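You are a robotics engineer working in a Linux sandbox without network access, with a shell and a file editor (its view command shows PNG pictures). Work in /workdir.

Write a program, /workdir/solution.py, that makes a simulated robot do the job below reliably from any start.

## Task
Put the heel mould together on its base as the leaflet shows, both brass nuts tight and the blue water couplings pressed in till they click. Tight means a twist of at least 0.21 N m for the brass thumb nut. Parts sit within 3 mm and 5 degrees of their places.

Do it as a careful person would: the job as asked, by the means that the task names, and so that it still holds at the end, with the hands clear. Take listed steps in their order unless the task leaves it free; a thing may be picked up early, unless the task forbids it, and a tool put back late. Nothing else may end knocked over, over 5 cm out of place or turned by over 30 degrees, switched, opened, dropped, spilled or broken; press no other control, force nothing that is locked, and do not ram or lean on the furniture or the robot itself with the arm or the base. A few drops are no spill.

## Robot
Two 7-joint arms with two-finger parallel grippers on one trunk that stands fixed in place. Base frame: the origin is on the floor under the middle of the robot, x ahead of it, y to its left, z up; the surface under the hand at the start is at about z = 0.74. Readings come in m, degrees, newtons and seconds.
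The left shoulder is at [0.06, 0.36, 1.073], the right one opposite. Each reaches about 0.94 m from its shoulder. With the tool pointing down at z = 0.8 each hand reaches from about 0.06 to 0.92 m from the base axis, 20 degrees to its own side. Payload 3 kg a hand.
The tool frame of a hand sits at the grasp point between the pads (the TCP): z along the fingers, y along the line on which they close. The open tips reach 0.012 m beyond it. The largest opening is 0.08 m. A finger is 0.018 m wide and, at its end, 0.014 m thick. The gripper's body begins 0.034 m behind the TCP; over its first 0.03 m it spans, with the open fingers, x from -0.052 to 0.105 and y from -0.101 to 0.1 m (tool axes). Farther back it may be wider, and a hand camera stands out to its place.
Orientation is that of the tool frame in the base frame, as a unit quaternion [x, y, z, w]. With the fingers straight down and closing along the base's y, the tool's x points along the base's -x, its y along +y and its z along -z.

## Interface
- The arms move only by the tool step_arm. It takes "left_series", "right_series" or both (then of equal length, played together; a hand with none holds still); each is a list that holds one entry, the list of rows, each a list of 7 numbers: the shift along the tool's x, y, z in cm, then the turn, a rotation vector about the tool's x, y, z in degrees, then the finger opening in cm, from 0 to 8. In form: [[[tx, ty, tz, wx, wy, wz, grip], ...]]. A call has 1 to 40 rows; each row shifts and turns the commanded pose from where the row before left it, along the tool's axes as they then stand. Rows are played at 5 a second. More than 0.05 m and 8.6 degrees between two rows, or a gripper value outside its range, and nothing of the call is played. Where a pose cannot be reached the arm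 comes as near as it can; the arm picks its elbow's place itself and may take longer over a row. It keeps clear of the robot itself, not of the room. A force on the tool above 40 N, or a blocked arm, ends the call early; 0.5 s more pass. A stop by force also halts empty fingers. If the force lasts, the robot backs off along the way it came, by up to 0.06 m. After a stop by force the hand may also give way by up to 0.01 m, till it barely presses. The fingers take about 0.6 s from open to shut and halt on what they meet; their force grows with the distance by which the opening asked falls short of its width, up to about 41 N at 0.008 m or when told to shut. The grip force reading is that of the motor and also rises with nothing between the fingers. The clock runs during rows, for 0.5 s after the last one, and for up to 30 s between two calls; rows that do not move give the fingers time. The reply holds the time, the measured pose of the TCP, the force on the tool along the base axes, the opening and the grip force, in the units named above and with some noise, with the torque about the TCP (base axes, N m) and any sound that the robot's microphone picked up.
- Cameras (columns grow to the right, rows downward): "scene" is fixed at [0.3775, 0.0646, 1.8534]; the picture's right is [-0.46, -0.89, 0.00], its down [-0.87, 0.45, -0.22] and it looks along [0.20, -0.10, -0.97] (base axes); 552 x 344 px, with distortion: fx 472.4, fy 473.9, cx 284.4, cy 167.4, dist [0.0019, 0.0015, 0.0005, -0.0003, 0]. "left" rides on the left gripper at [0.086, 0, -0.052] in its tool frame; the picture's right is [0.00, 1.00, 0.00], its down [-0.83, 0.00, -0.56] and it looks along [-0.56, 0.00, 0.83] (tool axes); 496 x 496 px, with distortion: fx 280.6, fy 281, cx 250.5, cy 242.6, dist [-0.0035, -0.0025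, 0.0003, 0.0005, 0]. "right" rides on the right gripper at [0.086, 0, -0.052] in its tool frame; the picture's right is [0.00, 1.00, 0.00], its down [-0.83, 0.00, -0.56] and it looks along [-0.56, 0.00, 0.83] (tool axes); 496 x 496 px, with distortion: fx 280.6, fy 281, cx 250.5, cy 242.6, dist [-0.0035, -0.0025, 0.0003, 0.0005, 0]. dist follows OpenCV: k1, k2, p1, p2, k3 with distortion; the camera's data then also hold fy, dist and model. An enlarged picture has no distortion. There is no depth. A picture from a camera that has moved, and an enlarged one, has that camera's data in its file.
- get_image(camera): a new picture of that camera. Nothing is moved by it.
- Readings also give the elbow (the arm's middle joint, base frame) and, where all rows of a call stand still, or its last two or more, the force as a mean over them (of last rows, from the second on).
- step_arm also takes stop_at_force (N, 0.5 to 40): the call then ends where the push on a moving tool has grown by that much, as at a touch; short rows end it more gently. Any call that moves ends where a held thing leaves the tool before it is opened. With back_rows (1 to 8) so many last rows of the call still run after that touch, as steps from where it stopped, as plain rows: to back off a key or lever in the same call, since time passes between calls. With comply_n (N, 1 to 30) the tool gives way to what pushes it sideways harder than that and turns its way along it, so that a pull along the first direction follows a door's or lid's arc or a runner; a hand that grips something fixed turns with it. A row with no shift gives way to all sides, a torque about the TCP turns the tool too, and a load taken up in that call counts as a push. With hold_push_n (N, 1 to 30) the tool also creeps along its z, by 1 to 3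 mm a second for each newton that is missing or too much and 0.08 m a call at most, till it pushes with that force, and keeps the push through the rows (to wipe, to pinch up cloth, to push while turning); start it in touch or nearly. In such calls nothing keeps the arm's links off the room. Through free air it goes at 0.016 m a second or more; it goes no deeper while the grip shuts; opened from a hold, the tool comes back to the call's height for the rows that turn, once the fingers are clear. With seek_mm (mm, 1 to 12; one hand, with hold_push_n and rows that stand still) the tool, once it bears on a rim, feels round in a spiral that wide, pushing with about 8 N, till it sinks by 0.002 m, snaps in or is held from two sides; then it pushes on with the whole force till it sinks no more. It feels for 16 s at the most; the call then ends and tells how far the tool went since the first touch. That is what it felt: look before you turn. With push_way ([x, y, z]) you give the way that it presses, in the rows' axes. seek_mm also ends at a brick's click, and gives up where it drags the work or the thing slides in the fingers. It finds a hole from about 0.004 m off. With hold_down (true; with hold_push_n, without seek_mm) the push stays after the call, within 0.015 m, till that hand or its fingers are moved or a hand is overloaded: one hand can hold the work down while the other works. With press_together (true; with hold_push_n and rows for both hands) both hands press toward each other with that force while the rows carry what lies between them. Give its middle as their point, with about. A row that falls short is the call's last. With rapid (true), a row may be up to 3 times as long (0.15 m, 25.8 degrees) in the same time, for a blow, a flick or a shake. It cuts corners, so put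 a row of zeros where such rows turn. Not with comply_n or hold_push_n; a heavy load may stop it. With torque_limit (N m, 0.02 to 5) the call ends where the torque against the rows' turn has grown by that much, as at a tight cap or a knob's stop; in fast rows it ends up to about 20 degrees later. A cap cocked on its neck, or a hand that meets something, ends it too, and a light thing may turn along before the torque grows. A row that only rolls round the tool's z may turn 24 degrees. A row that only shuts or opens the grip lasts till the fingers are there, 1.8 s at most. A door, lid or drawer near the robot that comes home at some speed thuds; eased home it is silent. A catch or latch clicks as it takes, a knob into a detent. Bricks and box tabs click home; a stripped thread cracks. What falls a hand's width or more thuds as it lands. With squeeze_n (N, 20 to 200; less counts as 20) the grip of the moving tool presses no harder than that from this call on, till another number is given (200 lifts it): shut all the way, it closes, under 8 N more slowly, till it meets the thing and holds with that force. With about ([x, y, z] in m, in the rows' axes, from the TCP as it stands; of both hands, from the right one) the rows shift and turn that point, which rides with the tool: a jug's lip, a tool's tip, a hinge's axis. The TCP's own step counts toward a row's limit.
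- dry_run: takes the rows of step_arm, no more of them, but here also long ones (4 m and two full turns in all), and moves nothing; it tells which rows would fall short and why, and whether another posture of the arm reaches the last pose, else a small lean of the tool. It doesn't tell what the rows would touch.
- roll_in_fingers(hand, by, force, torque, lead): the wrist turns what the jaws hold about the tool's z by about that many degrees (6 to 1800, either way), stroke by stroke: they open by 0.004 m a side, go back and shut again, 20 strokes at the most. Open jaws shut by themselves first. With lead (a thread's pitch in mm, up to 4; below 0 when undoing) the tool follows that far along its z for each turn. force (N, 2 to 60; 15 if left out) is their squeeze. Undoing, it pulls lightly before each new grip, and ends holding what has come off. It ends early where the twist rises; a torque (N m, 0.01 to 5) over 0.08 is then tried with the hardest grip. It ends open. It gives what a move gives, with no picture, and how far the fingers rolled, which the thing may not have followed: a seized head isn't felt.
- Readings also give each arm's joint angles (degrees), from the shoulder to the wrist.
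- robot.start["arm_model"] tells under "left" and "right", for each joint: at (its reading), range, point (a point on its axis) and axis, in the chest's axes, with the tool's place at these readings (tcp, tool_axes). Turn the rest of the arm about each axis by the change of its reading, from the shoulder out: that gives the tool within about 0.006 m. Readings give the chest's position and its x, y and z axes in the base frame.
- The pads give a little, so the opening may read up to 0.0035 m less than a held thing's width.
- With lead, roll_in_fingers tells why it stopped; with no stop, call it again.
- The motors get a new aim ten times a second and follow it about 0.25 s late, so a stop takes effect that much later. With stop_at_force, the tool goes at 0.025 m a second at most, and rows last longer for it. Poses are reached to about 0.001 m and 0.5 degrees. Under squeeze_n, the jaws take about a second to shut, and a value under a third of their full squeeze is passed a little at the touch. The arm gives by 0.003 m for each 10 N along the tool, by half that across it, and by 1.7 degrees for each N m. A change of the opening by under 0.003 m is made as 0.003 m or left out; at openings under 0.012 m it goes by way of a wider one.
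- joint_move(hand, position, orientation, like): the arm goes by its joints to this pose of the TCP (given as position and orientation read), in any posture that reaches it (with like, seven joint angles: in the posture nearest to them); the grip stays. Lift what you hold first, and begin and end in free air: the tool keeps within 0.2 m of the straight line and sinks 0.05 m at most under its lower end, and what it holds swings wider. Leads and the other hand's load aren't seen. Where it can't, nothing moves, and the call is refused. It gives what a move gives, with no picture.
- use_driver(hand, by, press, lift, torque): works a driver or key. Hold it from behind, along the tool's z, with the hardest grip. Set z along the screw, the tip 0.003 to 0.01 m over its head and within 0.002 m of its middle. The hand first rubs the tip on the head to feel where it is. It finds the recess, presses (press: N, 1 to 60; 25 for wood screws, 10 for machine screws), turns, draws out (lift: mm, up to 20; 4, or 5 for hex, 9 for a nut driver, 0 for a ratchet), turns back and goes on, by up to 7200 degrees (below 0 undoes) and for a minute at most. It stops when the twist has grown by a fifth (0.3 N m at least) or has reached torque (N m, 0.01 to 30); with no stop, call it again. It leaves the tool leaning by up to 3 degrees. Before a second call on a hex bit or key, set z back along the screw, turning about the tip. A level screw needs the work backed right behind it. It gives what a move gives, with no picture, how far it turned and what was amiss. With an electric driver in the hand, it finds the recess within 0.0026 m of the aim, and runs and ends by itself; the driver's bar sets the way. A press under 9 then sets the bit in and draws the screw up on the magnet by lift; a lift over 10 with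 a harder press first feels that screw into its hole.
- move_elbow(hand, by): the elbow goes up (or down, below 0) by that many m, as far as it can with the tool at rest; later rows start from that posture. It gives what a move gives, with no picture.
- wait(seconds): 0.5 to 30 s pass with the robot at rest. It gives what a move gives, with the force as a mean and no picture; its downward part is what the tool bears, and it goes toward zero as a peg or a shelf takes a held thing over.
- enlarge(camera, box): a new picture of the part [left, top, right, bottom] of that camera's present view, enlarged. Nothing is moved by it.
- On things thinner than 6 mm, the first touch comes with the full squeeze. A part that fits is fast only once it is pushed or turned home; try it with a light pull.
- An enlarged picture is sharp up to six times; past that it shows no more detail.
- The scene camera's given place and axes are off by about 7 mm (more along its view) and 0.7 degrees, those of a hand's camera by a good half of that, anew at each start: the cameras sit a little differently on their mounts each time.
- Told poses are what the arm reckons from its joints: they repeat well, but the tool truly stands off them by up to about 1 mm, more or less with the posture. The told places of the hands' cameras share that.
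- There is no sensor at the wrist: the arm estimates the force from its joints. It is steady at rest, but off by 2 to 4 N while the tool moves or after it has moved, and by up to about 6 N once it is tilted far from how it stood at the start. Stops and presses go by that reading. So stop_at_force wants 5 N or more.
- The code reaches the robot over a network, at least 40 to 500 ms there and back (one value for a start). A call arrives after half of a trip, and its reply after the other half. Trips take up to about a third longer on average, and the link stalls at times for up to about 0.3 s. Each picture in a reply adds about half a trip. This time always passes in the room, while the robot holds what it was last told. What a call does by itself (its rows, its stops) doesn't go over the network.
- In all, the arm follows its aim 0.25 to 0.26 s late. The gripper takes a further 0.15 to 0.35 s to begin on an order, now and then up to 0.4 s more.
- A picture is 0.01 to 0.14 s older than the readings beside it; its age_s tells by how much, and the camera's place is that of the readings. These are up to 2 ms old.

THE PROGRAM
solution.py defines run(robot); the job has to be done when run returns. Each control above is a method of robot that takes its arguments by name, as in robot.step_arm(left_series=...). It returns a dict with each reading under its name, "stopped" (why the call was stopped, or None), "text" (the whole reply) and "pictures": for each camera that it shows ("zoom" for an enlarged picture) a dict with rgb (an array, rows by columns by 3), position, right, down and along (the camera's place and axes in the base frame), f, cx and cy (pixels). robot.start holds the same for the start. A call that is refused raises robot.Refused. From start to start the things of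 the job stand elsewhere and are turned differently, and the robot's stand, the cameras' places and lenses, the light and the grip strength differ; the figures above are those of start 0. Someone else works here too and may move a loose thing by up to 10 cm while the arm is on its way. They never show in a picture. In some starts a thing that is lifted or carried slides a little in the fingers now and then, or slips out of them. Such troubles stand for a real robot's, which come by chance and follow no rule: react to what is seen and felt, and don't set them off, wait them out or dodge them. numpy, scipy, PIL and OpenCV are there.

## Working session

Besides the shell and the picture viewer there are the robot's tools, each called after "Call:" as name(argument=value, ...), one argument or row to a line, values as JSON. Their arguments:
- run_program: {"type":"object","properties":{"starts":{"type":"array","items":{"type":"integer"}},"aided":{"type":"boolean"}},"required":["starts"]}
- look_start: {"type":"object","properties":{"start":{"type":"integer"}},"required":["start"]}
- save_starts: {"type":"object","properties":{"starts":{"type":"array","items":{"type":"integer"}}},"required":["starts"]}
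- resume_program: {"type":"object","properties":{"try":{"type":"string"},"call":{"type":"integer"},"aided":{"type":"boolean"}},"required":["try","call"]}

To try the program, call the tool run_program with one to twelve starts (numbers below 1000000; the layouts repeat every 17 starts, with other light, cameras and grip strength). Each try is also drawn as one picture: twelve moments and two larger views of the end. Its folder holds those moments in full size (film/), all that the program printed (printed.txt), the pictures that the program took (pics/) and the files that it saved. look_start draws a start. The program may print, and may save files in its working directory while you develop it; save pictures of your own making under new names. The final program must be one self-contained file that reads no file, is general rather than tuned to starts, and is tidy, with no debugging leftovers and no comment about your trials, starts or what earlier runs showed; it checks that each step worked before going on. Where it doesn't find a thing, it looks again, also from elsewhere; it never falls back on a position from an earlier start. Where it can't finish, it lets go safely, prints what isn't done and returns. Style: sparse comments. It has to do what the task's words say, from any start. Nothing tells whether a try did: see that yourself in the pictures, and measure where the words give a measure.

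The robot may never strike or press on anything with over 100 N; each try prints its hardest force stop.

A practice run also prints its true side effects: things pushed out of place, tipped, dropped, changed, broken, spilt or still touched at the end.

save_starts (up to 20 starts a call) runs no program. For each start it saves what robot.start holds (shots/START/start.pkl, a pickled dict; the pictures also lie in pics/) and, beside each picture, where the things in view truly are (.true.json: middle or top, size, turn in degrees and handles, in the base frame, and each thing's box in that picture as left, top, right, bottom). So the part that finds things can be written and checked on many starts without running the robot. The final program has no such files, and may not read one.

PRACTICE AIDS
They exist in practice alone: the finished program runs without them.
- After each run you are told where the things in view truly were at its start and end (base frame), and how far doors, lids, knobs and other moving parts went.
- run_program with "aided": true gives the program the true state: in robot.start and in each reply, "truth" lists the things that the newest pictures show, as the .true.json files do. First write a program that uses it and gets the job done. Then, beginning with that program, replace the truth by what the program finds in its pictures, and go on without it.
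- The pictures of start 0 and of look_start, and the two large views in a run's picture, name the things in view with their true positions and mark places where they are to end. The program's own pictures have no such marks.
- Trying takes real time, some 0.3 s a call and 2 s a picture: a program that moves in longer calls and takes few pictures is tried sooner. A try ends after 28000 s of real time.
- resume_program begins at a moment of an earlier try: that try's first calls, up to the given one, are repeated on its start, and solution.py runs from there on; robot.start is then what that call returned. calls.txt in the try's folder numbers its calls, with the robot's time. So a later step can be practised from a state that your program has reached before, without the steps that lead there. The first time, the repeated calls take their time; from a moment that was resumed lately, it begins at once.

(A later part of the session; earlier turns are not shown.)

```bash
cd /workdir && cat src/a_geom.py src/a_note.py src/b_parts.py
```

```text
"""Assembles the two-cavity heel mould. Parts are found by fitting edge models to the hand cameras' pictures."""
import collections
import itertools

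import cv2
import numpy as np
from scipy.optimize import least_squares
from scipy.spatial import ConvexHull
from scipy.spatial.transform import Rotation

MM = 1e-3
X, Y, Z = np.eye(3)
MAT, GREY, DARK, BRASS, COPPER, BLUE, WOOD = range(7)


def unit(v):
    v = np.asarray(v, float)
    return v / np.maximum(np.linalg.norm(v, axis=-1, keepdims=True), 1e-12)


def turn(axis, degrees):
    return Rotation.from_rotvec(unit(axis) * np.radians(degrees)).as_matrix()


def rotvec(R):
    return Rotation.from_matrix(R).as_rotvec()


def angle(a, b):
    return float(np.degrees(np.arccos(np.clip(unit(a) @ unit(b), -1, 1))))


def heading(v):
    return float(np.degrees(np.arctan2(v[1], v[0])))


def level(degrees):
    return np.array([np.cos(np.radians(degrees)), np.sin(np.radians(degrees)), 0.0])


def wrap(degrees):
    return (degrees + 180) % 360 - 180


def grid(*ticks):
    return np.stack(np.meshgrid(*ticks, indexing='ij'), -1).reshape(-1, len(ticks)).astype(float)


def corners(lo, hi):
    return grid(*zip(lo, hi))


def circle(r, z, at, n):
    t = np.arange(n) * 2 * np.pi / n
    return np.c_[at[0] + r * np.cos(t), at[1] + r * np.sin(t), 0 * t + z]


def ramp(x, zero, one):
    return np.clip((x - zero) / (one - zero), 0, 1)


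def swing(a, b):
    """The shortest rotation that takes direction a to b."""
    axis = np.cross(a, b)
    if np.linalg.norm(axis) < 1e-9:
        axis = np.cross(a, X if abs(unit(a)[0]) < 0.9 else Y)
    return turn(axis, angle(a, b))


class Pose:
    def __init__(self, R=None, p=(0, 0, 0)):
        self.R = np.eye(3) if R is None else np.asarray(R, float)
        self.p = np.array(p, float)

    def __matmul__(self, other):
        return Pose(self.R @ other.R, self.R @ other.p + self.p)

    def __call__(self, points):
        return np.asarray(points, float) @ self.R.T + self.p

    def inv(self):
        return Pose(self.R.T, -self.R.T @ self.p)

    def local(self, points):
        return (np.asarray(points, float) - self.p) @ self.R

    def shifted(self, d):
        return Pose(self.R, self.p + d)

    def turned(self, R, pivot):
        return Pose(R @ self.R, pivot + R @ (self.p - pivot))

    def twisted(self, twist, pivot):
        return self.turned(Rotation.from_rotvec(twist[3:]).as_matrix(), pivot).shifted(twist[:3])


class Shape:
    """Solids, surface points and visible edges of a thing; given in mm, kept in m."""

    def __init__(self, name='', pitch=2.5):
        self.name, self.pitch = name, pitch
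        self.boxes, self.lathes, self.bores, self.tubes, self.pieces = [], [], [], [], []
        self.points, self.tangents, self.skin, self.normals = np.zeros((4, 0, 3))
        self.stuff = np.zeros(0, int)

    def spread(self, length, least=2):
        n = max(least, int(round(length / self.pitch)))
        return (np.arange(n) + 0.5) / n

    def edge(self, points, tangents):
        self.points = np.vstack([self.points, points * MM])
        self.tangents = np.vstack([self.tangents, np.broadcast_to(tangents, points.shape)])
        return self

    def line(self, a, b):
        d = np.subtract(b, a)
        return self.edge(a + np.outer(self.spread(np.linalg.norm(d)), d), unit(d))

    def ring(self, r, z, at=(0, 0), arc=(0, 360)):
        t = np.radians(arc[0] + self.spread(r * np.radians(arc[1] - arc[0]), 10) * (arc[1] - arc[0]))
        return self.edge(np.c_[at[0] + r * np.cos(t), at[1] + r * np.sin(t), 0 * t + z], np.c_[-np.sin(t), np.cos(t), 0 * t])

    def frame(self, x, y, z):
        for s in (-1, 1):
            self.line((-x, s * y, z), (x, s * y, z)).line((s * x, -y, z), (s * x, y, z))
        return self

    def posts(self, x, y, z0, z1):
        for s, t in itertools.product((-1, 1), repeat=2):
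            self.line((s * x, t * y, z0), (s * x, t * y, z1))
        return self

    def coat(self, points, normals, stuff):
        self.skin = np.vstack([self.skin, points * MM])
        self.normals = np.vstack([self.normals, np.broadcast_to(normals, points.shape)])
        self.stuff = np.r_[self.stuff, np.full(len(points), stuff)]
        return self

    def box(self, a, b, stuff=GREY):
        lo, hi = np.minimum(a, b), np.maximum(a, b)
        self.boxes.append((lo * MM, hi * MM))
        self.pieces.append(corners(lo, hi) * MM)
        for axis, (end, sign) in itertools.product(range(3), ((lo, -1), (hi, 1))):
            ticks = [[end[i]] if i == axis else lo[i] + self.spread(hi[i] - lo[i]) * (hi[i] - lo[i]) for i in range(3)]
            self.coat(grid(*ticks), sign * np.eye(3)[axis], stuff)
        return self

    def lathe(self, profile, stuff, at=(0, 0), rings=(), tubes=()):
        """A turned body from (radius, height) pairs; rings and tubes index its visible rims and flanks."""
        r, z = np.array(profile, float).T
        self.lathes.append((np.array(at) * MM, r * MM, z * MM))
        self.pieces.append(np.vstack([circle(a * 1.01, b, at, 16) for a, b in profile]) * MM)
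        closed = np.vstack([(0, z[0]), profile, (0, z[-1])])
        for a, b in zip(closed, closed[1:]):
            out, up = unit((b[1] - a[1], a[0] - b[0]))
            for radius, height in a + np.outer(self.spread(np.linalg.norm(b - a), 1), b - a):
                n = 4 * len(self.spread(radius * np.pi / 2))
                self.coat(circle(radius, height, at, n), circle(out, up, (0, 0), n), stuff)
        for i in rings:
            self.ring(r[i], z[i], at)
        self.tubes += [(np.array(at) * MM, r[i] * MM, (z[i] + self.spread(z[i + 1] - z[i]) * (z[i + 1] - z[i])) * MM)
                       for i in tubes]
        return self

    def bore(self, profile, at=(0, 0)):
        r, z = np.array(profile, float).T
        self.bores.append((np.array(at) * MM, r * MM, z * MM))
        return self

    def done(self, rests=(0,), period=0):
        """rests: the tilts in which it can lie; period: the turn about z that leaves it unchanged, 0 if any does."""
        outer = self.inside(self.skin - 0.2 * MM * self.normals) & ~self.inside(self.skin + 0.2 * MM * self.normals)
        order = np.random.default_rng(0).permutation(np.flatnonzero(outer))
        self.skin, self.normals, self.stuff = self.skin[order], self.normals[order], self.stuff[order]
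        self.hull = np.vstack(self.pieces)
        self.middle = (self.hull.min(0) + self.hull.max(0)) / 2
        self.radius = np.linalg.norm(self.hull - self.middle, axis=1).max()
        self.rests = [turn(Y, rest) if np.isscalar(rest) else rest for rest in rests]
        self.period = period
        return self

    def inside(self, p, skin=0.0):
        def within(at, r, z, s):
            near = (p[..., 2] > z[0] + s) & (p[..., 2] < z[-1] - s) & (np.abs(p[..., 1] - at[1]) < r.max() - s)
            q = p[near]
            near[near] = np.hypot(q[:, 0] - at[0], q[:, 1] - at[1]) < np.interp(q[:, 2], z, r) - s
            return near
        hit = np.zeros(p.shape[:-1], bool)
        for lo, hi in self.boxes:
            hit |= ((p > lo + skin) & (p < hi - skin)).all(-1)
        for body in self.lathes:
            hit |= within(*body, skin)
        for body in self.bores:
            hit &= ~within(*body, -skin)
        return hit

    def outline(self, eye):
        """Edge points and their tangents, with the flanks of round bodies as seen from the eye."""
        points, tangents = [self.points], [self.tangents]
        for at, r, z in self.tubes:
            d = eye[:2] - at
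            if np.linalg.norm(d) > 2 * r:
                for a in np.arctan2(d[1], d[0]) + np.array([-1, 1]) * np.arccos(r / np.linalg.norm(d)):
                    points.append(np.c_[0 * z + at[0] + r * np.cos(a), 0 * z + at[1] + r * np.sin(a), z])
                    tangents.append(np.outer(0 * z + 1, Z))
        return np.vstack(points), np.vstack(tangents)

    def resting(self, R, spot, floor):
        """The pose with this attitude, the middle over the spot and the lowest point on the floor."""
        middle = R @ self.middle
        return Pose(R, (spot[0] - middle[0], spot[1] - middle[1], floor - (self.hull @ R[2]).min()))

    def copies(self, pose):
        """The poses in which it looks the same."""
        return [pose @ Pose(turn(Z, degrees)) for degrees in range(0, 360, self.period or 15)]

    def nearest(self, pose, like):
        """Of those, the one closest to another."""
        if not self.period:
            return Pose(swing(like.R[:, 2], pose.R[:, 2]) @ like.R, pose.p)
        return max(self.copies(pose), key=lambda copy: np.trace(copy.R.T @ like.R))

    def apart(self, a, b):
        """How far two poses differ, in mm and degrees."""
        a = self.nearest(a, b)
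        return np.linalg.norm(a(self.middle) - b(self.middle)) / MM, np.degrees(np.linalg.norm(rotvec(a.R @ b.R.T)))


def note(*words):
    print(*[np.round(w, 2) if isinstance(w, (float, np.floating)) else w for w in words])


TABLE = 0.74
HOLE_Y, PORT_Y, BUSH_Y, STUD_Y = 32.4, 64, 96, 128
PLATE_Z = 83.6
SIDES = (turn(Y, 90), turn(Y, -90), turn(X, 90), turn(X, -90))


def make_base():
    s = Shape('base', 4).box((-45, -150, 0), (45, 150, 20), DARK).frame(45, 150, 20).box((-28, -3, 20), (28, 3, 32.4), DARK)
    for k in (-1, 1):
        s.box((k * 27.4, -82, 20), (k * 35.4, 82, 32.4), DARK).box((-28, k * 76, 20), (28, k * 82, 32.4), DARK)
        for x, z in ((27.4, 20), (28.9, 32.4), (33.9, 32.4)):
            s.line((k * x, -72, z), (k * x, 72, z))
        s.ring(8.25, 20, (0, k * HOLE_Y)).bore([(8.25, 6), (8.25, 20.5)], (0, k * HOLE_Y))
        s.lathe([(12, 20), (12, 32.5)], BRASS, (0, k * BUSH_Y), (1,), (0,)).ring(8.05, 32.5, (0, k * BUSH_Y))
        s.bore([(7.2, 6), (7.2, 31.2), (8.2, 32.8)], (0, k * BUSH_Y))
        s.lathe([(9, 20), (9, PLATE_Z)], GREY, (0, k * STUD_Y), (1,), (0,))
        s.lathe([(4, PLATE_Z), (4, 110), (3, 111.6)], GREY, (0, k * STUD_Y), (2,), (0,))
        s.ring(4.9, 21.2, (-33, k * 138)).ring(4.9, 21.2, (33, k * 138))
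    return s.done(period=180)


def make_plate():
    s = Shape('cover plate', 4).box((-26, -143, 0), (26, 143, 12)).frame(26, 143, 12).frame(26, 143, 0)
    for k in (-1, 1):
        for y, r in ((HOLE_Y, 5.75), (BUSH_Y, 7.3), (STUD_Y, 4.7)):
            s.ring(r, 12, (0, k * y)).bore([(r, -1), (r, 13)], (0, k * y))
        s.lathe([(8.8, 12), (8.8, 16)], BLUE, (0, k * PORT_Y), (0, 1)).ring(4.8, 16, (0, k * PORT_Y))
        s.bore([(4.05, -1), (4.05, 15), (4.9, 16.3)], (0, k * PORT_Y))
    return s.done(period=180)


def make_cavity():
    """The open face is toward +x."""
    s = Shape('cavity block').box((-14.5, -27, 0), (14.5, 27, 52)).posts(14.5, 27, 0, 52)
    s.bore([(8.5, -1), (8.5, 10), (5, 11), (6, 20), (21.5, 46), (21.5, 53)], (14.5, 0))
    for z, r, depth in ((0, 8.5, 10), (52, 21.5, 46)):
        s.line((-14.5, -27, z), (-14.5, 27, z)).ring(r, z, (14.5, 0), (90, 270))
        for k in (-1, 1):
            s.line((-14.5, k * 27, z), (14.5, k * 27, z)).line((14.5, k * 27, z), (14.5, k * r, z))
            s.line((14.5, k * r, z), (14.5, k * r, depth))
    return s.done((0, 180, *SIDES), 360)


def make_leaflet():
    """The foot edge lies along y; the sheet leans back toward +x."""
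    s, up = Shape('leaflet', 8), turn(Y, -58) @ X
    s.line((0, -210, 2), (0, 210, 2)).coat(np.array([up * t + Y * y for t, y in grid((4, 12), range(-205, 206, 10))]), Z, GREY)
    for k in (-1, 1):
        s.line(k * 210 * Y, k * 210 * Y + 150 * up)
    for t in range(0, 310, 3):
        s.boxes.append((np.array([t * up[0], -211, 0]) * MM, np.array([(t + 3) * up[0] + 1, 211, (t + 3) * up[2]]) * MM))
    s.pieces = [corners(*box) for box in s.boxes] + [corners((0.16, -0.211, 0), (0.2, 0.211, 0.26))]
    s.hull, s.middle, s.radius, s.boxes = np.vstack(s.pieces), np.zeros(3), 0.25, []
    return s


BASE, PLATE, CAVITY, LEAFLET = make_base(), make_plate(), make_cavity(), make_leaflet()
RACK = Shape('rack', 4).box((-22, -82, 0), (22, 82, 26), WOOD).frame(22, 82, 26).frame(22, 82, 0).done(period=180)
PIN = (Shape('core pin', 2).lathe([(7, 0), (7.9, 1.5), (7.9, 23.6), (7, 24.6)], DARK, rings=(1, 2, 3), tubes=(1,))
       .lathe([(1.8, 24.6), (1.8, 35), (1, 36)], GREY, tubes=(0,)).done((0, 90)))
LOCK = (Shape('locking block').box((-7, -27, 0), (7, 27, 42), BRASS).frame(7, 27, 42).frame(7, 27, 0).posts(7, 27, 0, 42)
        .done((0, SIDES[0], SIDES[2]), 180))
SEAT = (Shape('seat core').lathe([(19, 0), (21, 2), (21, 5.4)], DARK, rings=(0,))
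        .lathe([(24, 5.4), (24, 15.5), (23.1, 16.5)], DARK, rings=(0, 1, 2), tubes=(0,))
        .ring(7.5, 16.5).ring(6.5, 0).bore([(6.5, -1), (6.5, 15.5), (7.7, 16.8)]).done((0, 180, 90)))
PILLAR = Shape('guide pillar').lathe([(5, 0), (7, 3), (7, 93), (5, 96)], GREY, rings=(0, 3), tubes=(1,)).done((0, 90))
NUT = (Shape('thumb nut', 2).lathe([(8.8, 0), (8.8, 7.8)], BRASS, rings=(0,), tubes=(0,))
       .lathe([(15.2, 7.8), (15.2, 17.8), (14, 19)], BRASS, rings=(0, 1, 2), tubes=(0,))
       .ring(5.1, 19).ring(5.1, 0).bore([(5.1, -1), (5.1, 20)]).done((0, 180, 90, 50.5)))
SPRUE = (Shape('sprue bush', 2).lathe([(4, 0), (5.15, 2), (5.15, 20.2)], COPPER, rings=(0,), tubes=(1,))
         .lathe([(11, 20.2), (11, 32.2), (10, 33.4)], COPPER, rings=(0, 1, 2), tubes=(0,))
         .ring(2.9, 33.4).bore([(2.9, 25), (2.9, 34)]).done((0, 180, 90, 72)))
COUPLING = (Shape('water coupling', 2).lathe([(2.9, 0), (3.85, 1.4), (3.85, 11)], BRASS, rings=(0, 2), tubes=(1,))
            .lathe([(8.5, 11), (8.5, 27.1), (6.8, 29)], BLUE, rings=(0, 1, 2), tubes=(0,))
            .lathe([(4.4, 29), (4.4, 33.5), (3.4, 35)], BRASS, rings=(0, 2), tubes=(0,)).done((90, 0, 180)))


def hand_pieces(opening):
    """Convex pieces of the gripper in its own frame: four of the fingers, then body, sensor box, camera and wrist."""
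    w, pieces = opening / MM / 2, []
    for k in (-1, 1):
        knuckle = corners((-9.3, k * (w + 6), -6), (9.3, k * (w + 14.5), -5))
        pieces.append(np.vstack([knuckle, corners((-8.8, k * w, -5.5), (8.8, k * (w + 13), 12))]))
        pieces.append(np.vstack([knuckle, corners((-10.5, k * (w + 11), -35), (10.5, k * (w + 26.5), -24))]))
    pieces += [corners((-22, -104, -100), (22, 104, -32.5)), corners((-54, -19.5, -85), (-20, 19.5, -42.5)),
               corners((-13, -13, -27), (13, 13, -1)) @ turn(Y, -34.2).T + (86, 0, -52),
               np.vstack([corners((80, -7, -77), (84, 7, -64)), corners((20, -7, -102), (24, 7, -89))]),
               corners((-35, -112, -140), (35, 112, -100)),
               np.vstack([circle(52, z, (0, 0), 12) for z in (-102, -260)])]
    return [piece * MM for piece in pieces]


class Slot:
    """A part's place on its host. entry: the height over it from which the part is guided; aside: how far outward it comes down."""

    def __init__(self, shape, host, y, z, entry, yaw=0, aside=0):
        self.shape, self.host, self.entry = shape, host, entry * MM
        self.local, self.aside = Pose(turn(Z, yaw), (0, y * MM, z * MM)), np.sign(y) * aside * MM * Y
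        self.name = shape.name if y == 0 else f'{shape.name} at {y:+.0f} mm'


def make_slots():
    def pair(shape, host, y, z, entry, yaw=0, aside=0):
        return [Slot(shape, host, k * y, z, entry, k * yaw, aside) for k in (1, -1)]
    return [pair(PIN, BASE, HOLE_Y, 6, 14),
            pair(CAVITY, BASE, HOLE_Y - 14.5, 20, 22, 90), pair(CAVITY, BASE, HOLE_Y + 14.5, 20, 52, -90, 2),
            pair(LOCK, BASE, 68.8, 20, 52, 90, 2), pair(SEAT, BASE, HOLE_Y, 66.6, 5.4), pair(PILLAR, BASE, BUSH_Y, 6, 26.5),
            [Slot(PLATE, BASE, 0, PLATE_Z, 28)], pair(NUT, PLATE, STUD_Y, 12, 16),
            pair(SPRUE, PLATE, HOLE_Y, -8.2, 20.2), pair(COUPLING, PLATE, PORT_Y, 5, 11)]


STEPS = make_slots()
```

```bash
cd /workdir && cat src/c_arm.py src/f_plan.py src/h_job.py
```

```text
DOWN = np.diag([-1.0, 1.0, -1.0])
OPEN = 0.08


class Trouble(Exception):
    """A step did not go as planned."""


def attitude(yaw, lean=0.0):
    """Fingers down, the camera toward the robot at yaw 0; a lean over 0 lifts the camera's side."""
    return turn(Z, yaw) @ turn(Y, lean) @ DOWN


class Arm:
    def __init__(self, robot, state, side):
        self.robot, self.state, self.side = robot, state, side
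        model = state['arm_model'][side]
        self.shoulder = np.add(state['chest position'], model['point'][0])
        sense = -np.sign(np.dot(model['axis'][6], model['tool_axes'][2]))
        self.rolls = np.sort(sense * np.array(model['range'][6]))
        self.grip = OPEN
        picture = state['pictures'][side]
        camera = np.transpose([picture['right'], picture['down'], picture['along']])
        self.lens = self.pose.inv() @ Pose(Rotation.from_matrix(camera).as_matrix(), picture['position'])
        self.mount = Pose()

    def read(self, name):
        return np.array(self.state[f'{self.side}_{name}'], float)

    @property
    def pose(self):
        return Pose(Rotation.from_quat(self.read('orientation')).as_matrix(), self.read('position'))

    def call(self, control, **arguments):
        reply = getattr(self.robot, control)(**arguments)
        self.state.update({k: v for k, v in reply.items() if k != 'pictures'})
        return reply

    def split(self, pose):
        """The tool's tilt and its yaw, counted the way round that the last joint allows."""
        tilt = swing(-Z, pose.R[:, 2])
        middle = heading(pose.p - self.shoulder) + self.rolls.mean()
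        return rotvec(tilt), middle + wrap(heading(-tilt.T @ pose.R[:, 0]) - middle)

    def posture(self, R, p):
        """For many tool poses: how awkward each is (inf if out of reach), and points along the forearm."""
        z = R[..., 2]
        wrist = flange = p - 0.207 * z - self.shoulder
        for _ in range(5):
            span = np.linalg.norm(wrist, axis=1, keepdims=True)
            out = wrist / span
            up = unit(Z - out * out[:, 2:])
            drop = np.arccos(np.clip((0.3928 ** 2 + span ** 2 - 0.3266 ** 2) / (2 * 0.3928 * span), -1, 1)) + np.radians(12.1)
            forearm = out * np.cos(drop) - up * np.sin(drop)
            back = unit(z * (forearm * z).sum(1, keepdims=True) - forearm)
            wrist = flange + 0.088 * back
        span = np.linalg.norm(wrist, axis=1)
        bend = np.degrees(np.arccos(np.clip((forearm * z).sum(1), -1, 1)))
        roll = np.degrees(np.arctan2((R[..., 1] * back).sum(1), (R[..., 0] * back).sum(1)))
        roll = np.abs(wrap(roll - self.rolls.mean())) - np.ptp(self.rolls) / 2
        near = np.linalg.norm((p - self.shoulder)[:, :2], axis=1)
        cost = 1.5 * ramp(span, 0.68, 0.716) + ramp(bend, 30, 12) + ramp(roll, -35, -8) + ramp(near, 0.42, 0.3) + \
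            2 * ramp(-p[:, 1] * np.sign(self.shoulder[1]), 0, 0.3)
        cost[(span > 0.716) | (bend < 12) | (bend > 150) | (roll > -8) | (near < 0.3)] = np.inf
        return cost, self.shoulder + wrist[:, None] - forearm[:, None] * np.array([0, 0.06, 0.12, 0.2])[:, None]

    def between(self, a, b, step=0.04, bend=8.0):
        (tilt_a, yaw_a), (tilt_b, yaw_b) = self.split(a), self.split(b)
        turning = np.hypot(yaw_b - yaw_a, np.degrees(np.linalg.norm(tilt_b - tilt_a)))
        n = int(np.ceil(max(np.linalg.norm(b.p - a.p) / step, turning / bend, 1)))
        return [Pose(Rotation.from_rotvec(tilt_a + t * (tilt_b - tilt_a)).as_matrix() @ attitude(yaw_a + t * (yaw_b - yaw_a)),
                     a.p + t * (b.p - a.p)) for t in np.arange(1, n + 1) / n]

    def rows(self, stops, step=0.04, bend=8.0):
        rows, at = [], self.pose
        for stop in stops:
            for pose in self.between(at, stop, step, bend):
                move, at = at.inv() @ pose, pose
                rows.append([*(move.p * 100), *np.degrees(rotvec(move.R)), self.grip * 100])
        return np.array(rows).tolist()

    def play(self, rows, **options):
        for i in range(0, len(rows), 40):
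            reply = self.call('step_arm', **{self.side + '_series': [rows[i:i + 40]]}, **options)
            if reply['stopped']:
                break
        return reply

    def look(self, point, span):
        """An enlarged picture about the point, that wide there."""
        picture = self.state['pictures'][self.side]
        q = (self.pose @ self.lens @ self.mount).local(point)
        size = np.array(picture['rgb'].shape[1::-1]) - 1
        half = np.clip(span / 2 * picture['f'] / q[2], size.min() / 12 + 1, size.min() / 2)
        middle = np.clip(np.array([picture['cx'], picture['cy']]) + picture['f'] * q[:2] / q[2], half, size - half)
        return self.view(*(middle - half), *(middle + half))

    def view(self, *box):
        return View(self.robot.enlarge(camera=self.side, box=[int(v) for v in box])['pictures']['zoom'], self)

    def aiming(self, point, distance, R):
        """The tool pose in which the camera looks straight at the point."""
        return Pose(R, point - R @ self.lens(distance * Z))

    def go(self, *stops, step=0.04, **options):
        return self.play(self.rows(stops, step), **options)

    def can(self, *stops):
        """Whether the robot says that it reaches all of these in turn."""
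        try:
            reply = self.robot.dry_run(**{self.side + '_series': [self.rows(stops, 0.25, 40)]})
        except self.robot.Refused:
            return False
        if 'fall short' in reply['text']:
            note('  dry', reply['text'][:200])
        return 'fall short' not in reply['text']

    def stay(self, n=2, **options):
        return self.play([[0.0] * 6 + [self.grip * 100]] * n, **options)

    def park(self):
        k = np.sign(self.shoulder[1])
        self.go(Pose(attitude(k * 20), (0.45, k * 0.5, TABLE + 0.38)))


PAD = np.array([0, 0, 3.3 * MM])
LEANS = (0, *(k * lean for lean in (5, 10, 15, 20, 25, 30, 35, 40, 45, 50) for k in (1, -1)))
Grasp = collections.namedtuple('Grasp', 'cost arm pose width')
Move = collections.namedtuple('Move', 'cost thing grasp goal')


def hand_cloud():
    """Points on the shut gripper, the corners first; and for each, which way it moves as the fingers open."""
    tips, rest = [], []
    for i, piece in enumerate(hand_pieces(0)):
        pitch, side = (2.5 if i in (0, 2) else 4 if i < 8 else 10) * MM, (-1, -1, 1, 1, 0)[min(i, 4)]
        hull, points = ConvexHull(piece), []
        for triangle in piece[hull.simplices[hull.equations[:, 2] > -0.5]]:
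            n = int(np.linalg.norm(triangle - np.roll(triangle, 1, 0), axis=1).max() / pitch * 1.5) + 1
            points.append(np.array([(a, b, n - a - b) for a in range(n + 1) for b in range(n + 1 - a)]) / n @ triangle)
        points = np.vstack(points)
        points = points[np.unique(np.round(points / pitch), axis=0, return_index=True)[1]]
        tips.append(np.c_[piece, np.full(len(piece), side)][hull.vertices])
        rest.append(np.c_[points, np.full(len(points), side)])
    cloud = np.vstack([*tips, np.random.default_rng(0).permutation(np.vstack(rest))]).astype(np.float32)
    return cloud[:, :3], cloud[:, 3]


CLOUD, CLOUD_SIDE = hand_cloud()


def stacked(poses):
    return np.array([pose.R for pose in poses]), np.array([pose.p for pose in poses])


def hand_points(R, p, opening, part=slice(None)):
    points = CLOUD[part] + np.outer(CLOUD_SIDE[part], Y).astype(np.float32) * np.float32(opening / 2)
    return points @ np.swapaxes(R, -1, -2).astype(np.float32) + p[..., None, :].astype(np.float32)


def tightness(arm, R, p, openings, relief, own=None):
    """For many tool poses, each to be come to from above: how awkward and tight it is, inf where it does not go."""
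    cost, forearm = arm.posture(R, p)
    cost[(relief.gap(forearm, 45) < 0.06).any(1)] = np.inf
    for part, chunk in ((slice(0, 260), 4000), (slice(None), 200)):
        alive = np.flatnonzero(cost < np.inf)
        for i in np.array_split(alive, len(alive) // chunk + 1):
            points = hand_points(R[i], p[i], openings[0], part)
            for opening in openings[1:]:
                fingers = np.flatnonzero(CLOUD_SIDE[part])
                points = np.concatenate([points, hand_points(R[i], p[i], opening, fingers)], 1)
            for margin, price in ((1, np.inf), (3, 1.2), (6, 0.4))[:1 if part.stop else 3]:
                cost[i[relief.gap(points, margin).min(1, initial=1) < 1.4 * MM]] += price
            if own is not None:
                body = np.flatnonzero(CLOUD_SIDE[part] == 0)
                cost[i[own.gap(points[:, body], 2).min(1, initial=1) < 1.4 * MM]] = np.inf
    return cost


def squared(shape, pose):
    """The pose put into the way of resting that it is close to, if there is one."""
    rest = min(shape.rests, key=lambda R: tilt_from(shape, pose.R, R))
    if tilt_from(shape, pose.R, rest) > 8 or not shape.period and 8 < angle(pose.R[:, 2], Z) < 172:
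        return pose
    return pose.turned(swing(pose.R @ rest[2] if shape.period else pose.R[:, 2] * np.sign(pose.R[2, 2]), Z), pose(shape.middle))


def tilt_from(shape, R, rest):
    if not shape.period:
        return abs(angle(R[:, 2], Z) - angle(rest[:, 2], Z))
    return min(angle(copy.R[2], rest[2]) for copy in shape.copies(Pose(R)))


def holds(shape, pose):
    """Tool poses in which the pads bear well on the part, by the width that they close on."""
    found, skin, normals = collections.defaultdict(list), pose(shape.skin), shape.normals @ pose.R.T
    if shape.period:
        ways = [k * axis for axis in pose.R.T for k in (1, -1) if abs(axis[2]) < 0.25]
    elif abs(pose.R[2, 2]) > 0.98:
        ways = [level(degrees) for degrees in range(0, 360, 15)]
    else:
        ways = [k * way for way in (np.cross(Z, pose.R[:, 2]), pose.R[:, 2]) for k in (1, -1) if abs(unit(way)[2]) < 0.15]
    for way in map(unit, ways):
        yaw, along = heading(way) - 90, skin @ way
        width, frame = np.ptp(along), Pose(turn(Z, yaw), pose(shape.middle))
        faces = [frame.local(skin[(k * along > (k * along).max() - 0.8 * MM) & (k * normals @ way > 0.96)]) for k in (1, -1)]
        if width > 0.062 or not min(map(len, faces)):
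            continue
        lo, hi = np.vstack(faces).min(0), np.vstack(faces).max(0)
        stride = 4 * MM if hi[0] - lo[0] > 0.03 else 3 * MM
        reach = 0 if shape is PLATE else int(max(hi[0], -lo[0]) / stride + 1.2)
        heights = np.arange(hi[2] + 6 * MM, max(lo[2] - 4 * MM, hi[2] - 0.04), -2 * MM)
        middle = (along.max() + along.min()) / 2 - frame.p @ way
        pads = grid(np.arange(-reach, reach + 1) * stride, [middle], heights)
        for lean in LEANS:
            R = attitude(0, lean)
            borne = np.min([(np.abs((face - pads[:, None]) @ R)[..., ::2] < 8 * MM).all(2).sum(1) for face in faces], 0)
            share = borne / np.clip(min(map(len, faces)), 1, (14 / shape.pitch) ** 2 if shape.period else 0.016 / max(hi - lo) * min(map(len, faces)))
            cost = 1.5 * (1 - np.minimum(share, 1)) + (lean / 28) ** 2 + np.minimum(np.abs(pads[:, 0]) / 0.008, 1.5)
            keep = share > 0.42
            found[round(width, 3)].append((np.tile(frame.R @ R, (keep.sum(), 1, 1)), frame(pads[keep] - R @ PAD), cost[keep]))
    return {width: [np.concatenate(column) for column in zip(*groups)] for width, groups in found.items()}


class Planner:
    def __init__(self, bench, arms):
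        self.bench, self.arms = bench, arms

    def grasps(self, thing, suits=None, without=()):
        """The ways to take a thing, the best first. suits sifts them by the thing's attitude in the hand."""
        relief, own, found = self.bench.relief(thing, *without), Relief([thing]), []
        for width, (R, p, cost) in holds(thing.shape, squared(thing.shape, thing.pose)).items():
            if suits is not None:
                keep = suits(np.swapaxes(R, 1, 2) @ squared(thing.shape, thing.pose).R)
                R, p, cost = R[keep], p[keep], cost[keep]
            for arm in self.arms if len(R) else ():
                total = cost + tightness(arm, R, p, (width + 7 * MM, width), relief, own)
                found += [Grasp(total[i], arm, Pose(R[i], p[i]), width) for i in np.flatnonzero(total < np.inf)]
        return sorted(found, key=lambda grasp: grasp.cost)

    def goal(self, slot):
        return self.bench.all(slot.host)[0].pose @ slot.local

    def arrivals(self, arm, shape, held, width, slot, relief):
        """The poses of the part in its place, with how tight each is for the hand that holds it so."""
        goals = shape.copies(self.goal(slot))
        R, p = stacked([goal @ held.inv() for goal in goals])
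        cost = tightness(arm, R, p, (width + 5 * MM, width), relief) + 0.5 * ramp(R[:, 0, 0], -1, 1)
        return sorted(((c, goal) for c, goal in zip(cost, goals) if c < np.inf), key=lambda pair: pair[0])

    def into(self, thing, slots):
        """Moves that take a thing straight to one of the slots, the best first."""
        shape, relief, pose = thing.shape, self.bench.relief(thing), squared(thing.shape, thing.pose)
        most = np.cos(np.radians(1 if shape is NUT else 51))
        known, moves = {}, []
        for grasp in self.grasps(thing, lambda held: (-held[:, 2, 2] > most) & (np.abs(held[:, 1, 2]) < 0.1)):
            if len(moves) > 40 and grasp.cost > min(move.cost for move, _ in moves) + 0.5:
                break
            held = grasp.pose.inv() @ pose
            if not shape.period:
                held = Pose(swing(Z, held.R[:, 2]) if held.R[2, 2] > -0.999 else DOWN, held.p)
            if shape is NUT and np.linalg.norm(held.p[:2]) > MM:
                continue
            for slot in slots:
                key = (grasp.arm, slot, *np.round(np.r_[held.R[:, 0], held.R[:, 2]], 2), *np.round(held.p, 4))
                if key not in known:
                    known[key] = self.arrivals(grasp.arm, shape, held, grasp.width, slot, relief)[:2]
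                spin = held.inv() @ grasp.pose.inv() @ pose
                moves += [(Move(grasp.cost + cost, thing, grasp, goal @ spin), slot) for cost, goal in known[key]]
        return sorted(moves, key=lambda pair: pair[0].cost)


class Job:
    def __init__(self, robot):
        state = dict(robot.start)
        self.arms = [Arm(robot, state, side) for side in ('left', 'right')]
        self.bench = Bench()

    def halves(self, arm):
        return [arm.view(5, 30, 295, 320), arm.view(200, 30, 490, 320)]

    def find_base(self):
        arm, views = self.arms[0], []
        self.arms[1].park()
        for x, y in ((0.5, 0), (0.6, 0.2), (0.55, -0.15), (0.42, 0.1)):
            arm.go(Pose(attitude(0, 8), (x, y, TABLE + 0.4)))
            views += self.halves(arm)
            for pose in slabs(views, DARK, 90, 300, 22, np.arange(-45, 46, 2.5), 3):
                pose = settle(BASE, pose, views[-2:], Relief.BARE, 8, (-2, 0, 2), LOOSE)
                note('base?', pose.p.round(3), *judge(BASE, pose, views[-2:], Relief.BARE, 1))
                if judge(BASE, pose, views[-2:], Relief.BARE, 1).good:
                    return Pose(turn(Z, heading(pose.R[:, 0])), (*pose.p[:2], TABLE))
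        raise Trouble('the base is not to be seen')

    def survey(self):
        base, views = self.find_base(), []
        for arm in self.arms:
            k = np.sign(arm.shoulder[1])
            for x, y, lean in ((-0.2, 0.1, 14), (-0.18, 0.31, 14), (0, 0.31, 12), (0.15, 0.3, 6), (0.14, 0.1, 6), (-0.02, 0.1, 14)):
                arm.go(arm.aiming(base((x, k * y, 0)), 0.35, attitude(0, lean)))
                views += self.halves(arm)
            for yaw, lean in ((60, 5), (-80, 5), (-170, 15)):
                arm.go(arm.aiming(base((0, k * 0.04, 0.03)), 0.25, attitude(k * yaw, lean)))
                views += [arm.look(base((0, k * y, 0.03)), 0.2) for y in (0.09, -0.04)]
            arm.park()
        return base, views
```

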